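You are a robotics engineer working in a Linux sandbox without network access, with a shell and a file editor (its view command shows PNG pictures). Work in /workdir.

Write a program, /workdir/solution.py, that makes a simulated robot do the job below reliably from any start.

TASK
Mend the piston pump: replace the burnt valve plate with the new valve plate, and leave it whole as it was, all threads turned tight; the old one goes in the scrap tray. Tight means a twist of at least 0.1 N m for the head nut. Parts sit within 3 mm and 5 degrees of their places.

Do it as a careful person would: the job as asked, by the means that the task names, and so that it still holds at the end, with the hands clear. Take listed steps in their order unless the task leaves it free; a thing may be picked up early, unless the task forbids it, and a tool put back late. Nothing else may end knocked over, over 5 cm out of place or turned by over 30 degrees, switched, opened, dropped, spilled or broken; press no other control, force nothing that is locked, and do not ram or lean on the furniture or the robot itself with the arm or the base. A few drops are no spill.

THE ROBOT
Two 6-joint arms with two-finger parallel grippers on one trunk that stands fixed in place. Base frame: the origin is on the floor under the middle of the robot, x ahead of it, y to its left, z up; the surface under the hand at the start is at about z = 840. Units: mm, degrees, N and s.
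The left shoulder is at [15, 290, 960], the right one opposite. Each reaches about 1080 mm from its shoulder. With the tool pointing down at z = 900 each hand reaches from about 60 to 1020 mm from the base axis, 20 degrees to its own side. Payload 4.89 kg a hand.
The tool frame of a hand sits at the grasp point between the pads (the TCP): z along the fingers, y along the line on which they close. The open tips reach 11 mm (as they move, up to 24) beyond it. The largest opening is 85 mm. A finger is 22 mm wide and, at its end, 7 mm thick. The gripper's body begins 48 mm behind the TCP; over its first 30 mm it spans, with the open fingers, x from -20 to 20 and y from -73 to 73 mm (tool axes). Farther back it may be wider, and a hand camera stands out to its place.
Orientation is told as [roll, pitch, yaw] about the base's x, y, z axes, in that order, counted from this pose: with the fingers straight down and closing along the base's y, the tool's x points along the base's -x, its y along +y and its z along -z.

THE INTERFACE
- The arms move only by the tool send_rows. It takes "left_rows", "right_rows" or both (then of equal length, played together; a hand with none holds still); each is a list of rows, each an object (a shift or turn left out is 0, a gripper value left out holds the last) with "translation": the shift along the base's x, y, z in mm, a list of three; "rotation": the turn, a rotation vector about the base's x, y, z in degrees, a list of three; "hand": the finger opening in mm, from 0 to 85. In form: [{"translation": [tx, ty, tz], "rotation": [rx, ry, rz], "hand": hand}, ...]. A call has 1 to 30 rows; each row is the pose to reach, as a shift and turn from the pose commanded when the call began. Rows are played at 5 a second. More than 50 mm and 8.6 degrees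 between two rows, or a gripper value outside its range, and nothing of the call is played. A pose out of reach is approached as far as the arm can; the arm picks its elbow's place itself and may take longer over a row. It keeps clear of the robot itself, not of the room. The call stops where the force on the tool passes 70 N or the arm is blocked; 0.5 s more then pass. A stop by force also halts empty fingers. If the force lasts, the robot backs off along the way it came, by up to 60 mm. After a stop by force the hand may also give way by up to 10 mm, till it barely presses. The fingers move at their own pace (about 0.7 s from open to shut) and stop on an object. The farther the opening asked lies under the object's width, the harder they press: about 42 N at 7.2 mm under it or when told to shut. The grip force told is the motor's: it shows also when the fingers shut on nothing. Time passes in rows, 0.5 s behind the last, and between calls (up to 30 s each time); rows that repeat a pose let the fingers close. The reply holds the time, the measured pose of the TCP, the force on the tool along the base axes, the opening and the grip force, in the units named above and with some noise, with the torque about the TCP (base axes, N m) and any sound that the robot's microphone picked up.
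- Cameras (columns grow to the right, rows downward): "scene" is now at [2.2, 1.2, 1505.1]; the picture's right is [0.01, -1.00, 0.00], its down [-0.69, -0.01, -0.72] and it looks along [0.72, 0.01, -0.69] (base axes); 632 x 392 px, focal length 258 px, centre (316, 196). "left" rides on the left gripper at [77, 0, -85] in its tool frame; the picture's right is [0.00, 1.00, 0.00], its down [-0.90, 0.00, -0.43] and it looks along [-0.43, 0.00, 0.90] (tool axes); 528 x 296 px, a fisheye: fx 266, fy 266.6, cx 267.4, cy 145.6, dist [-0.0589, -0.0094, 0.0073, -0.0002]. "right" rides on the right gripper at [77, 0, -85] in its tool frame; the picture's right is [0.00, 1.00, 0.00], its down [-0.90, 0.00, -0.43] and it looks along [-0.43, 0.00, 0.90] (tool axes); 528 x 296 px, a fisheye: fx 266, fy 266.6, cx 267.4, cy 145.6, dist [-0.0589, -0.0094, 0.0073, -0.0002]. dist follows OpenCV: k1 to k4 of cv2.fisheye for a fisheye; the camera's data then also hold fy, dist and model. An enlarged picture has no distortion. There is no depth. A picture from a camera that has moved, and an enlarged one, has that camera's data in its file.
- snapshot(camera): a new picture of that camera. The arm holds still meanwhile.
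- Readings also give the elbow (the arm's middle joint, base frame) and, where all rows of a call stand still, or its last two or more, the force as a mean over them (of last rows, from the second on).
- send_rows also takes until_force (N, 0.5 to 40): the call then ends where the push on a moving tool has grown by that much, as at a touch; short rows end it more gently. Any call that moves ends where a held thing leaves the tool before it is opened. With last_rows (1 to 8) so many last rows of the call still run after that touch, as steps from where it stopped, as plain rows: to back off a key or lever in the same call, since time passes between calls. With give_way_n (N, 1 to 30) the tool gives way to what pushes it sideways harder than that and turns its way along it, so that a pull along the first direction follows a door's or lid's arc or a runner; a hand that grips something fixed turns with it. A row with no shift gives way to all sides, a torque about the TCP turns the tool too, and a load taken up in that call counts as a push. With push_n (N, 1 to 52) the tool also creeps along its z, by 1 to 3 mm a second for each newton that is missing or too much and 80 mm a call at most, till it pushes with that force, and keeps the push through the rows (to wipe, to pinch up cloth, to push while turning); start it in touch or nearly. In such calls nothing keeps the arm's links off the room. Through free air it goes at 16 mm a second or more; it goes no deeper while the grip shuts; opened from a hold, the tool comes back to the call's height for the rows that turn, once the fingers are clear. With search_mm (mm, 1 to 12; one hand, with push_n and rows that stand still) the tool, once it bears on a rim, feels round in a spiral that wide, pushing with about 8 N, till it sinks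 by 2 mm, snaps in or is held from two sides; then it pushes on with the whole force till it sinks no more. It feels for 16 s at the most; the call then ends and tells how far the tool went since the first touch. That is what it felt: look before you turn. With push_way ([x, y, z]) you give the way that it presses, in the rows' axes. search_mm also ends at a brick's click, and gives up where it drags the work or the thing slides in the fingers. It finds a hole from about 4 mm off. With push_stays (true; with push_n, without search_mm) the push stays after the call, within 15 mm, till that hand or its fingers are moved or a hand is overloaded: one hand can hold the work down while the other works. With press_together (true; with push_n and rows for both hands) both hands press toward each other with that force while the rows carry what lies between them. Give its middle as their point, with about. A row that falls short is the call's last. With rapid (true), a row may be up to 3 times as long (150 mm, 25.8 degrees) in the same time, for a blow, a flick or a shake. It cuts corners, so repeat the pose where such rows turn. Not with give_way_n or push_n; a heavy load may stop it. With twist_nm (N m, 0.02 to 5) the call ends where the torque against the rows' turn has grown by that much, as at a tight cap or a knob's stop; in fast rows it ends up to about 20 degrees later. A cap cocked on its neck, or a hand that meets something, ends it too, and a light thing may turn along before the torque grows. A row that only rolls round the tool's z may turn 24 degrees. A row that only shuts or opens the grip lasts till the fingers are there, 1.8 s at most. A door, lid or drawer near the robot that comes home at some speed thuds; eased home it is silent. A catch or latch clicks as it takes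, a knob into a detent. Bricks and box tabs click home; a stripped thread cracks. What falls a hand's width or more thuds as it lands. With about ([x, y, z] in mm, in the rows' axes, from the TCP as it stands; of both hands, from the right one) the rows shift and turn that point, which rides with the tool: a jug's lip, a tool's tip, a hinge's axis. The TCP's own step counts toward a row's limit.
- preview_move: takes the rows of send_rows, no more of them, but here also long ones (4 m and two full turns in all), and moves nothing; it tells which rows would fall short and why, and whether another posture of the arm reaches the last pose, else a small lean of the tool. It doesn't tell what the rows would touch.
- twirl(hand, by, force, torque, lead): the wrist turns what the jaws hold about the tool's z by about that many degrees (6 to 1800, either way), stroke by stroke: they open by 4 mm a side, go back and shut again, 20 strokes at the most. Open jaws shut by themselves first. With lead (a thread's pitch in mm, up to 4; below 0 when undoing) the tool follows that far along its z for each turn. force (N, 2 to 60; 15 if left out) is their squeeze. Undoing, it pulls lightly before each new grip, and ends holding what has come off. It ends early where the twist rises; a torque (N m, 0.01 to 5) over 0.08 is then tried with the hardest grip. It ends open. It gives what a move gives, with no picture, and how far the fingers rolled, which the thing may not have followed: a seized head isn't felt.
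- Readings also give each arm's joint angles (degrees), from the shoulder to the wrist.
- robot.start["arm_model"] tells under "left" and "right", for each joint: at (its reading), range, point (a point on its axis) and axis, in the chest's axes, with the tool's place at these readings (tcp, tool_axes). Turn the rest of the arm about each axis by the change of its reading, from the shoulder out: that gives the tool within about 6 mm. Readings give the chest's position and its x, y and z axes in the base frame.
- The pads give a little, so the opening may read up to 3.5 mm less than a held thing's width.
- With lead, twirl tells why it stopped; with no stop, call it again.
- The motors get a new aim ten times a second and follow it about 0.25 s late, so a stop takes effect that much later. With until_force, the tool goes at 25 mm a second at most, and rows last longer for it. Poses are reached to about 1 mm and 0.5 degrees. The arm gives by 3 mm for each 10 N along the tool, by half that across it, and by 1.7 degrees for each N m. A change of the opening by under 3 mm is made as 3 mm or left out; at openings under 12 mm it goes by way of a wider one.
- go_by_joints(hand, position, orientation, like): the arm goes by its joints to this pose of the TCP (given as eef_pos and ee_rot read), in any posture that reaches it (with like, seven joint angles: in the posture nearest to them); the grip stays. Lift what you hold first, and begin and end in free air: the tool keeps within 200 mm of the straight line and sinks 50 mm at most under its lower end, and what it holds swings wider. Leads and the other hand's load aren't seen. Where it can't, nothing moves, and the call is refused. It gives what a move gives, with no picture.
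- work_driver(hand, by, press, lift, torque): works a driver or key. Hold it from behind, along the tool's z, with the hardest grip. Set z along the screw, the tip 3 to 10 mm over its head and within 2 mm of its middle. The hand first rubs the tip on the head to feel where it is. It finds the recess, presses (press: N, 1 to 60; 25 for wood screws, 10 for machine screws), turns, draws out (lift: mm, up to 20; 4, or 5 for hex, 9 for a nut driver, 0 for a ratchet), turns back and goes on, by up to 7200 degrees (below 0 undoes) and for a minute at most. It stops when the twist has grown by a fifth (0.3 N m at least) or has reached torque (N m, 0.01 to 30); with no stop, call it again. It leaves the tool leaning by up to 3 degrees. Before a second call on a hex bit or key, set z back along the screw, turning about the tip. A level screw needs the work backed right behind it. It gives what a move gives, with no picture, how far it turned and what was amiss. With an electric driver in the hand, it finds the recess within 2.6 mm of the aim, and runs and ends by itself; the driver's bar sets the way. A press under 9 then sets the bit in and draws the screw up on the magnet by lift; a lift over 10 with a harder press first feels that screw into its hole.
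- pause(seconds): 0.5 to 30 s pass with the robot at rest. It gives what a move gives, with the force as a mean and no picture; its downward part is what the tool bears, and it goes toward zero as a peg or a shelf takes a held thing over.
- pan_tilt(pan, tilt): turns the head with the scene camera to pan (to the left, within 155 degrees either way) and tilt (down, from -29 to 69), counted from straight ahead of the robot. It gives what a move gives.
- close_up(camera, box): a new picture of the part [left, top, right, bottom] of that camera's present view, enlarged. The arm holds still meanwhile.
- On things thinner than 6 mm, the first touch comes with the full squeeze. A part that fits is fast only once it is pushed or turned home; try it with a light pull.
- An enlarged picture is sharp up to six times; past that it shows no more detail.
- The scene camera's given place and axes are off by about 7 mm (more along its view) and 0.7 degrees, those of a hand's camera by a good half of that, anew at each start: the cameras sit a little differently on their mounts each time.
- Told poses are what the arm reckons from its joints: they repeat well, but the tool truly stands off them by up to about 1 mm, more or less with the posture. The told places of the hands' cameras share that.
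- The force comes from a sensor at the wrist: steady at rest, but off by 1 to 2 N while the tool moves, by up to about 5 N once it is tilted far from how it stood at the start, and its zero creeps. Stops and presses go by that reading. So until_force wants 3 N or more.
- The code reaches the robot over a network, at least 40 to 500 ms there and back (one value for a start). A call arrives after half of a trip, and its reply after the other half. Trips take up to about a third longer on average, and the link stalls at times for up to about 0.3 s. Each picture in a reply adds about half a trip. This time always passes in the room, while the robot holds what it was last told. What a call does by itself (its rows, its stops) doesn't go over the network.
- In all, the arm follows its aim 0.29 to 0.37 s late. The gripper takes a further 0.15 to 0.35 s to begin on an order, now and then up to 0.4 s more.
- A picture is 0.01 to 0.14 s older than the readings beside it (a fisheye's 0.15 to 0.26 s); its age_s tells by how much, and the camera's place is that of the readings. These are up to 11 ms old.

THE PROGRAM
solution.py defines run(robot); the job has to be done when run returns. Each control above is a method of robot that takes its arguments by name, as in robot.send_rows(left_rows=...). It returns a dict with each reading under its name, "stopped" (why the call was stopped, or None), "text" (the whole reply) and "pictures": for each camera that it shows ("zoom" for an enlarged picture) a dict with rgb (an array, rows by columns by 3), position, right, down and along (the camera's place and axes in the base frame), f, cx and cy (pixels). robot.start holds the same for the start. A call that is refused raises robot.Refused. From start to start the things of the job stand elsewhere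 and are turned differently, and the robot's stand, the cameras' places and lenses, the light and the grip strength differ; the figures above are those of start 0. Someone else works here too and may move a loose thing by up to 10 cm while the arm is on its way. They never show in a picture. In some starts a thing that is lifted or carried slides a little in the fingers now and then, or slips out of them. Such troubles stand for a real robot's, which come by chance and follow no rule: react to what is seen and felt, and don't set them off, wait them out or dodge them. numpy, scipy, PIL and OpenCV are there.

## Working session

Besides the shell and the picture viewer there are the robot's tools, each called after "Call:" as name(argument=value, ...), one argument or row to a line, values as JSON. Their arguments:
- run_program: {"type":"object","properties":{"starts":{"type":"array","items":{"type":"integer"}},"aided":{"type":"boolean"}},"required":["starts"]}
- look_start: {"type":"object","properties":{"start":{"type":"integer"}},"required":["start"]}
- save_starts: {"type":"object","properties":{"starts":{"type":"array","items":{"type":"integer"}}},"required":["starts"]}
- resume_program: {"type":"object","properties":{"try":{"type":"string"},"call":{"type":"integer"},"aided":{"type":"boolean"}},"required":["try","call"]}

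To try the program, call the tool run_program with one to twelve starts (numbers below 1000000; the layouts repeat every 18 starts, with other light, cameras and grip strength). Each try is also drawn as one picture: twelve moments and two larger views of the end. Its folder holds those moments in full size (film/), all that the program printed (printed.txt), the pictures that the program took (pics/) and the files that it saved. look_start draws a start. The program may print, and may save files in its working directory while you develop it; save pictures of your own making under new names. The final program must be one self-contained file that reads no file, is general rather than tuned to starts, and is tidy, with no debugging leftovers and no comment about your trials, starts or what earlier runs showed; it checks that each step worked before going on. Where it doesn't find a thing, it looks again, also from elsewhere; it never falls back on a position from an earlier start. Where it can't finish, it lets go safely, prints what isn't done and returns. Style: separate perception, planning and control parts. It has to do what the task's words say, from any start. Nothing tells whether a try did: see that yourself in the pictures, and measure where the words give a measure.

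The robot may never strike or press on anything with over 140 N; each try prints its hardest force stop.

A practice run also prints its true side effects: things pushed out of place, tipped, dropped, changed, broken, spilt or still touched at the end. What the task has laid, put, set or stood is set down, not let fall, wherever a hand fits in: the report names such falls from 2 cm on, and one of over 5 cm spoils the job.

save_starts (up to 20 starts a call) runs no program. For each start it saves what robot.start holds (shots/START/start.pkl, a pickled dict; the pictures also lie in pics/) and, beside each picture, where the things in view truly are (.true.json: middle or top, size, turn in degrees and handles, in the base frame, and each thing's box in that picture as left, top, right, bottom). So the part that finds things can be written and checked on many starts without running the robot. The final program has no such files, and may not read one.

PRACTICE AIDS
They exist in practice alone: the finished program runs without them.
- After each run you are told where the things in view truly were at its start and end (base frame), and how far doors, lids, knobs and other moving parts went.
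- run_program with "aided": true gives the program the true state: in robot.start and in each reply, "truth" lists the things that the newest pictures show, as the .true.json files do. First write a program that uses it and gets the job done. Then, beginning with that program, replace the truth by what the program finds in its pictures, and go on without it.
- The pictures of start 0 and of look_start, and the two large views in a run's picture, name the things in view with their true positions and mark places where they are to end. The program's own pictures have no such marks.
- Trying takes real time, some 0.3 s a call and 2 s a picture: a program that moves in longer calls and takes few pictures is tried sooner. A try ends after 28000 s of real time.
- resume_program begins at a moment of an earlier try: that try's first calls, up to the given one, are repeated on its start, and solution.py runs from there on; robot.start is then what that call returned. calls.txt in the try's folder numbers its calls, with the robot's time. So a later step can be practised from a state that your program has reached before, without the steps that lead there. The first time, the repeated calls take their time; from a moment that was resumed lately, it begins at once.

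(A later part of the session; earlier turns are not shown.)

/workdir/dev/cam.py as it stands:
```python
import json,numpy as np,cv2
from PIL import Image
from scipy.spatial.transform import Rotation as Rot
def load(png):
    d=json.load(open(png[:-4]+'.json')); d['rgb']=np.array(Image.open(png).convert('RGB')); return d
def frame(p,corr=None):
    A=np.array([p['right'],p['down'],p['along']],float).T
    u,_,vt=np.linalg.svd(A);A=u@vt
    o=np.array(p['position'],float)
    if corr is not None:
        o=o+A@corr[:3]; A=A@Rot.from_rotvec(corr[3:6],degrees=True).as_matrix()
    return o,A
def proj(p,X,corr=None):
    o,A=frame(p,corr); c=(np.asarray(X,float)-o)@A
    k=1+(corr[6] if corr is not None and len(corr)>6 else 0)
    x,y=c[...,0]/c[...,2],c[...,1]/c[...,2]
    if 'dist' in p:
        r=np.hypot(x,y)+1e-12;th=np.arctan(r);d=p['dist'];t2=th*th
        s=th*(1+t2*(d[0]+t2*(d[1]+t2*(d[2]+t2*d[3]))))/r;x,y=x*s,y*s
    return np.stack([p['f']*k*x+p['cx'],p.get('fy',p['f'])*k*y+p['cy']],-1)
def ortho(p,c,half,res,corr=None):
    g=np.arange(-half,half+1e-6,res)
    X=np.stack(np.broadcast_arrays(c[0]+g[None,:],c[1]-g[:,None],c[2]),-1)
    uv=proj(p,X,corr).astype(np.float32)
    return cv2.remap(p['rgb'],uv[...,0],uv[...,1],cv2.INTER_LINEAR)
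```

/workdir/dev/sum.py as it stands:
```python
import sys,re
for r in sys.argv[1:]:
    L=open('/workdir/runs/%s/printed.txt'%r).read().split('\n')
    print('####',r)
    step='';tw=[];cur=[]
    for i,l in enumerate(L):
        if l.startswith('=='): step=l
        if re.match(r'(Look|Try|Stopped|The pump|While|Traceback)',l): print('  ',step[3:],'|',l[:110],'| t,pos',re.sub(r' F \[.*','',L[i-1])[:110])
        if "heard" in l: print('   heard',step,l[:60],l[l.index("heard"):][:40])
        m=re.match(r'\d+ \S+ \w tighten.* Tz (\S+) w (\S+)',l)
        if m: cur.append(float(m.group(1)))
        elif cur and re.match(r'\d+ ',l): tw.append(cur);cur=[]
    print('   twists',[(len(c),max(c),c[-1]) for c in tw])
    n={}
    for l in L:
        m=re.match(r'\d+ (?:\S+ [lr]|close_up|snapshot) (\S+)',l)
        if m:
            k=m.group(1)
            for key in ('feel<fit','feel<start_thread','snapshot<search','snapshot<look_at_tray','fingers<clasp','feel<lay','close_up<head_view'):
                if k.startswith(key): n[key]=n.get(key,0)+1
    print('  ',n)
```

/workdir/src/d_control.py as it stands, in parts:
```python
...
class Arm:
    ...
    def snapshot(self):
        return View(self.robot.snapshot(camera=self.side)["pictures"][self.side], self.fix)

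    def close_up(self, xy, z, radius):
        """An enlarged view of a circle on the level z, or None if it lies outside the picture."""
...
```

Call:
run_program(
  starts=[28,7,11],
  aided=true,
)

```text
start 28: the program ran to its end; ended at 1089 s after 352 calls; force stops 0; side effects: none; picture: runs/037_start28/film.png
truly, at the start (base frame, mm): valve plate middle [885.0, 11.0, 857.0], turned -58.0 degrees; pad head middle [725.0, 0.0, 1000.0], turned 180.0 degrees; head nut middle [697.0, -34.0, 1015.0], turned -180.0 degrees; head nut middle [753.0, -34.0, 1015.0], turned -180.0 degrees; head nut middle [759.0, 28.0, 1015.0], turned -180.0 degrees; head nut middle [691.0, 28.0, 1015.0], turned -180.0 degrees; burnt valve plate middle [725.0, 0.0, 983.0], turned -180.0 degrees; scrap top [542.0, 75.0, 846.0], turned 180.0 degrees; vice jaw middle [260.0, 10.0, 910.0], slid to 0.0 (shut 0.0, open 80.0); scrap tray middle [542.0, 75.0, 856.0], turned 180.0 degrees; vice screw bar middle [185.0, 10.0, 886.0], turned to 0.0 degrees (shut 0.0, open 200.0)
truly, at the end (base frame, mm): valve plate middle [724.0, 0.0, 983.0], turned 180.0 degrees; pad head middle [725.0, 0.0, 1000.0], turned 180.0 degrees; head nut middle [697.0, -34.0, 1015.0], turned 111.0 degrees; head nut middle [753.0, -34.0, 1015.0], turned 58.0 degrees; head nut middle [759.0, 28.0, 1015.0], turned 59.0 degrees; head nut middle [691.0, 28.0, 1015.0], turned 120.0 degrees; burnt valve plate middle [544.0, 76.0, 861.0], turned 158.0 degrees; scrap top [542.0, 75.0, 846.0], turned 180.0 degrees; left carton flap middle [613.0, -775.0, 1081.0], turned to 100.0 degrees (shut 0.0, open 190.0)
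truly, parts that move: vice jaw slides from 0 (shut) to 80 (open) mm: 0 at the start, 0 to 0 on the way, 0 at the end; vice screw bar turns from 0 (shut) to 200 (open) degrees: 0 at the start, 0 to 0 on the way, 0 at the end; left carton flap turns from 0 (shut) to 190 (open) degrees: 100 at the start, 100 to 100 on the way, 100 at the end; spare ring pliers grip turns from 0 (shut) to 9 (open) degrees: -0 at the start, -0 to -0 on the way, -0 at the end
 19.2 0   real 1470
      T ['valve plate', [724.0, 0.0, 983.0], 180.0, 0, [968.0, 999.0]]
      T ['oil baffle', [724.0, 0.0, 992.0], 180.0, 0, [987.0, 998.0]]
      T ['pad head', [725.0, 0.0, 1000.0], 180.0, 0, [972.0, 1028.0]]
      T ['head nut', [697.0, -34.0, 1015.0], 111.0, 0, [1006.0, 1024.0]]
      T ['head nut', [753.0, -34.0, 1015.0], 58.0, 0, [1006.0, 1024.0]]
      T ['head nut', [759.0, 28.0, 1015.0], 59.0, 0, [1006.0, 1024.0]]
      T ['head nut', [691.0, 28.0, 1015.0], 120.0, 0, [1006.0, 1024.0]]
      T ['burnt valve plate', [544.0, 76.0, 861.0], 158.0, 0, [846.0, 877.0]]
      T ['scrap tray', [542.0, 75.0, 856.0], 180.0, 0, [842.0, 870.0]]
== inspect the work
345 1075.6 l move<travel<go 14 [773.8, 74.9, 1075.8] [0.0, 0.1, -89.9] F [0.3, -0.1, -0.5] Tz -0.01 w 19.2 0   real 1473
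346 snapshot snapshot<look_at_tray<inspect {'camera': 'left'} real 1474
    find_tray [[543.8, 76.43], 130] -> [[542.8, 78.43], 0.0, True] 0.0s
347 1079.1 l move<travel<go 12 [533.6, 82.2, 1077.6] [0.1, 0.0, -21.6] F [0.9, 0.2, -0.3] Tz -0.01 w 84.8 0   real 1476
348 snapshot snapshot<search<inspect {'camera': 'left'} real 1477
349 close_up close_up<measure<search {'camera': 'left', 'box': [202, 33, 326, 157]} real 1478
    measure_disc [[541.8, 75.93, 849.3, 0.0, 0.0, 0.0], 14] -> [542.35, 76.63, 845.39, 337.31, 0.07, 0.92] 0.1s
    measure_fallen [[541.8, 75.93, 841.3, 0.0, 0.0, 0.0], 14] -> [542.35, 76.63, 845.39, 337.31, 0.07, 0.92] 0.7s
350 1082.6 l move<travel<go 6 [748.3, -9.3, 1088.4] [0.1, 0.2, -22.2] F [0.4, 0.2, -0.8] Tz 0.01 w 85.2 0   real 1481
351 close_up close_up<head_view<inspect {'camera': 'left', 'box': [160, 0, 368, 208]} real 1482
    measure_disc [[725.3, -0.07, 971.3, 0.0, 0.0, 0.0], 18] -> [725.04, -0.62, 971.3, -0.46, 0.0, 0.0] 0.0s
      T ['valve plate', [724.0, 0.0, 983.0], 180.0, 0, [968.0, 999.0]]
      T ['pad head', [725.0, 0.0, 1000.0], 180.0, 0, [972.0, 1028.0]]
      T ['head nut', [697.0, -34.0, 1015.0], 111.0, 0, [1006.0, 1024.0]]
      T ['head nut', [753.0, -34.0, 1015.0], 58.0, 0, [1006.0, 1024.0]]
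      T ['head nut', [759.0, 28.0, 1015.0], 59.0, 0, [1006.0, 1024.0]]
      T ['head nut', [691.0, 28.0, 1015.0], 120.0, 0, [1006.0, 1024.0]]
      T ['burnt valve plate', [544.0, 76.0, 861.0], 158.0, 0, [846.0, 877.0]]
      T ['scrap tray', [542.0, 75.0, 856.0], 180.0, 0, [842.0, 870.0]]
The pump is mended.
352 1088.7 l move<travel<rest 25 [359.1, 479.3, 1290.3] [-0.1, 0.0, 37.4] F [1.0, 0.1, -0.8] Tz 0.0 w 84.8 0   real 1486

start 7: the program ran to its end; ended at 1102 s after 336 calls; force stops 0; side effects: none; picture: runs/037_start7/film.png
truly, at the start (base frame, mm): valve plate middle [900.0, -37.0, 857.0], turned -90.0 degrees; pad head middle [725.0, -100.0, 1000.0], turned 180.0 degrees; head nut middle [697.0, -134.0, 1015.0], turned -180.0 degrees; head nut middle [753.0, -134.0, 1015.0], turned -180.0 degrees; head nut middle [759.0, -72.0, 1015.0], turned -180.0 degrees; head nut middle [691.0, -72.0, 1015.0], turned -180.0 degrees; burnt valve plate middle [725.0, -100.0, 983.0], turned -180.0 degrees; scrap top [542.0, -25.0, 846.0], turned 180.0 degrees; scrap tray middle [542.0, -25.0, 856.0], turned 180.0 degrees; vice jaw middle [260.0, -90.0, 910.0], slid to 0.0 (shut 0.0, open 80.0); vice screw bar middle [185.0, -90.0, 886.0], turned to 0.0 degrees (shut 0.0, open 200.0)
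truly, at the end (base frame, mm): valve plate middle [725.0, -99.0, 983.0], turned 180.0 degrees; pad head middle [725.0, -99.0, 1000.0], turned 180.0 degrees; head nut middle [697.0, -134.0, 1015.0], turned 89.0 degrees; head nut middle [753.0, -134.0, 1015.0], turned 33.0 degrees; head nut middle [759.0, -72.0, 1015.0], turned 95.0 degrees; head nut middle [691.0, -72.0, 1015.0], turned 94.0 degrees; burnt valve plate middle [544.0, -26.0, 861.0], turned -165.0 degrees; scrap top [542.0, -25.0, 846.0], turned 180.0 degrees
truly, parts that move: vice jaw slides from 0 (shut) to 80 (open) mm: 0 at the start, 0 to 0 on the way, 0 at the end; vice screw bar turns from 0 (shut) to 200 (open) degrees: 0 at the start, 0 to 0 on the way, 0 at the end; spare ring pliers grip turns from 0 (shut) to 9 (open) degrees: -0 at the start, -0 to -0 on the way, -0 at the end
plate', [725.0, -99.0, 983.0], 180.0, 0, [968.0, 999.0]]
      T ['oil baffle', [724.0, -99.0, 992.0], 180.0, 0, [987.0, 998.0]]
      T ['pad head', [725.0, -99.0, 1000.0], 180.0, 0, [972.0, 1028.0]]
      T ['head nut', [697.0, -134.0, 1015.0], 89.0, 0, [1006.0, 1024.0]]
      T ['head nut', [753.0, -134.0, 1015.0], 33.0, 0, [1006.0, 1024.0]]
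      T ['head nut', [759.0, -72.0, 1015.0], 95.0, 0, [1006.0, 1024.0]]
      T ['head nut', [691.0, -72.0, 1015.0], 94.0, 0, [1006.0, 1024.0]]
      T ['burnt valve plate', [544.0, -26.0, 861.0], -165.0, 0, [846.0, 877.0]]
      T ['scrap tray', [542.0, -25.0, 856.0], 180.0, 0, [842.0, 870.0]]
== inspect the work
329 1088.5 r move<travel<go 8 [774.3, -27.2, 1076.8] [0.0, 0.2, 90.0] F [0.0, -0.7, -0.6] Tz 0.0 w 19.2 0   real 1473
330 snapshot snapshot<look_at_tray<inspect {'camera': 'right'} real 1474
    find_tray [[543.77, -26.19], 130] -> [[542.77, -25.69], -0.0, True] 0.0s
331 1092.0 r move<travel<go 12 [533.7, -29.8, 1077.6] [-0.1, -0.2, 26.8] F [0.8, 0.2, -0.2] Tz 0.0 w 84.8 0   real 1476
332 snapshot snapshot<search<inspect {'camera': 'right'} real 1477
333 close_up close_up<measure<search {'camera': 'right', 'box': [207, 40, 326, 159]} real 1478
    measure_disc [[541.77, -28.19, 849.2, 0.0, 0.0, 0.0], 14] -> [542.15, -26.55, 845.53, 15.16, -0.22, 0.9] 0.1s
    measure_fallen [[541.77, -28.19, 841.2, 0.0, 0.0, 0.0], 14] -> [542.15, -26.55, 845.53, 15.16, -0.22, 0.9] 0.7s
334 1096.5 r move<travel<go 9 [750.0, -93.0, 1087.8] [0.0, 0.0, 15.4] F [-0.1, -0.4, -0.1] Tz 0.0 w 84.8 0   real 1482
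335 close_up close_up<head_view<inspect {'camera': 'right', 'box': [171, 7, 364, 200]} real 1482
    measure_disc [[725.27, -99.69, 971.2, 0.0, 0.0, 0.0], 18] -> [724.96, -99.15, 971.2, -1.11, 0.0, 0.0] 0.0s
      T ['valve plate', [725.0, -99.0, 983.0], 180.0, 0, [968.0, 999.0]]
      T ['pad head', [725.0, -99.0, 1000.0], 180.0, 0, [972.0, 1028.0]]
      T ['head nut', [697.0, -134.0, 1015.0], 89.0, 0, [1006.0, 1024.0]]
      T ['head nut', [753.0, -134.0, 1015.0], 33.0, 0, [1006.0, 1024.0]]
      T ['head nut', [759.0, -72.0, 1015.0], 95.0, 0, [1006.0, 1024.0]]
      T ['head nut', [691.0, -72.0, 1015.0], 94.0, 0, [1006.0, 1024.0]]
      T ['burnt valve plate', [544.0, -26.0, 861.0], -165.0, 0, [846.0, 877.0]]
      T ['scrap tray', [542.0, -25.0, 856.0], 180.0, 0, [842.0, 870.0]]
The pump is mended.
336 1102.3 r move<travel<rest 23 [359.7, -479.7, 1290.1] [0.0, -0.1, -37.0] F [0.5, 0.4, -0.4] Tz 0.0 w 84.8 0   real 1487

start 11: the program ran to its end; ended at 569 s after 166 calls; force stops 0; side effects: ve plate is still touched; picture: runs/037_start11/film.png
truly, at the start (base frame, mm): valve plate middle [928.0, 6.0, 857.0], turned -104.0 degrees; pad head middle [725.0, 0.0, 1000.0], turned 180.0 degrees; head nut middle [697.0, -34.0, 1015.0], turned 180.0 degrees; head nut middle [753.0, -34.0, 1015.0], turned 180.0 degrees; head nut middle [759.0, 28.0, 1015.0], turned 180.0 degrees; head nut middle [691.0, 28.0, 1015.0], turned 180.0 degrees; burnt valve plate middle [725.0, 0.0, 983.0], turned 180.0 degrees; scrap top [542.0, 75.0, 846.0], turned 180.0 degrees; vice jaw middle [260.0, 10.0, 910.0], slid to 0.0 (shut 0.0, open 80.0); scrap tray middle [542.0, 75.0, 856.0], turned 180.0 degrees
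truly, at the end (base frame, mm): valve plate middle [362.0, 481.0, 1268.0], turned -28.0 degrees; oil baffle middle [570.0, -59.0, 847.0], turned 158.0 degrees; pad head middle [390.0, -384.0, 868.0], turned -112.0 degrees; head nut middle [321.0, -165.0, 849.0], turned -82.0 degrees; head nut middle [345.0, -220.0, 849.0], turned -83.0 degrees; head nut middle [340.0, -280.0, 849.0], turned -143.0 degrees; head nut middle [446.0, -130.0, 849.0], turned -82.0 degrees; burnt valve plate middle [545.0, 79.0, 861.0], turned 157.0 degrees; scrap top [542.0, 75.0, 846.0], turned 180.0 degrees; left carton flap middle [613.0, -775.0, 1081.0], turned to 100.0 degrees (shut 0.0, open 190.0)
truly, parts that move: vice jaw slides from 0 (shut) to 80 (open) mm: 0 at the start, 0 to 0 on the way, 0 at the end; left carton flap turns from 0 (shut) to 190 (open) degrees: 100 at the start, 100 to 100 on the way, 100 at the end; spare ring pliers grip turns from 0 (shut) to 9 (open) degrees: -0 at the start, -0 to -0 on the way, -0 at the end; vice screw bar turns from 0 (shut) to 200 (open) degrees: 0 at the start, 0 to 0 on the way, 0 at the end
.1, 1076.7] [-0.1, -37.3, -89.8] F [1.0, -0.3, -4.0] Tz -0.1 w 16.8 41  {'hardest press of base, trunk or arm so far': '59 N', 'stops so far': 3} real 719
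155 544.0 l move<lay<lay_in_tray 7 [546.3, 93.7, 914.5] [0.0, -37.6, -89.9] F [0.8, -0.7, -4.0] Tz -0.07 w 16.8 41  {'hardest press of base, trunk or arm so far': '59 N', 'stops so far': 3} real 722
156 545.3 l feel<lay<lay_in_tray 10 [546.0, 93.0, 909.3] [-0.1, -37.6, -89.9] F [0.4, -0.2, -3.3] Tz -0.07 w 16.8 41 TOUCH {'hardest press of base, trunk or arm so far': '59 N', 'stops so far': 3} real 724
157 547.5 l move<lay<lay_in_tray 7 [545.8, 93.3, 1076.5] [-0.1, -37.6, -89.9] F [0.5, -0.4, -4.6] Tz -0.08 w 16.8 41  {'hardest press of base, trunk or arm so far': '59 N', 'stops so far': 3} real 727
158 550.3 l move<travel<go 6 [776.1, 78.3, 1076.1] [0.0, 0.0, -89.8] F [-0.1, 0.2, -2.5] Tz 0.01 w 16.8 41  {'hardest press of base, trunk or arm so far': '59 N', 'stops so far': 3} real 730
159 snapshot snapshot<look_at_tray<lay_in_tray {'camera': 'left'} real 731
    find_tray [[545.92, 78.01], 130] -> [[543.42, 77.01], 90.0, True] 0.0s
160 553.4 l move<travel<go 6 [543.9, 92.3, 1076.6] [0.1, -37.5, -89.8] F [0.5, 0.1, -4.4] Tz -0.06 w 16.8 41  {'hardest press of base, trunk or arm so far': '59 N', 'stops so far': 3} real 735
161 555.5 l move<lay<lay_in_tray 7 [543.6, 91.9, 914.2] [0.1, -37.6, -89.8] F [1.0, -0.3, -4.1] Tz -0.08 w 16.8 40  {'hardest press of base, trunk or arm so far': '59 N', 'stops so far': 3} real 737
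162 556.8 l feel<lay<lay_in_tray 10 [543.7, 91.5, 909.1] [0.0, -37.5, -89.8] F [0.8, 0.2, -3.8] Tz -0.07 w 16.8 41 TOUCH {'hardest press of base, trunk or arm so far': '59 N', 'stops so far': 3} real 739
163 559.0 l move<lay<lay_in_tray 7 [543.3, 91.8, 1076.9] [0.1, -37.6, -89.8] F [0.5, -0.8, -4.2] Tz -0.08 w 16.8 41  {'hardest press of base, trunk or arm so far': '59 N', 'stops so far': 3} real 742
164 561.8 l move<travel<go 6 [772.7, 78.3, 1076.8] [0.1, 0.0, -89.9] F [-0.4, 0.0, -2.4] Tz -0.01 w 16.8 41  {'hardest press of base, trunk or arm so far': '59 N', 'stops so far': 3} real 745
165 snapshot snapshot<look_at_tray<lay_in_tray {'camera': 'left'} real 745
    find_tray [[543.42, 77.01], 130] -> [[543.92, 77.51], 90.0, True] 0.0s
While withdrawing: the new valve plate does not go into the tray.
166 569.1 l move<travel<rest 27 [361.0, 480.3, 1290.4] [-0.1, 0.0, 37.1] F [0.3, -0.2, -2.5] Tz 0.0 w 16.8 41  {'hardest press of base, trunk or arm so far': '59 N', 'stops so far': 3} real 754
```

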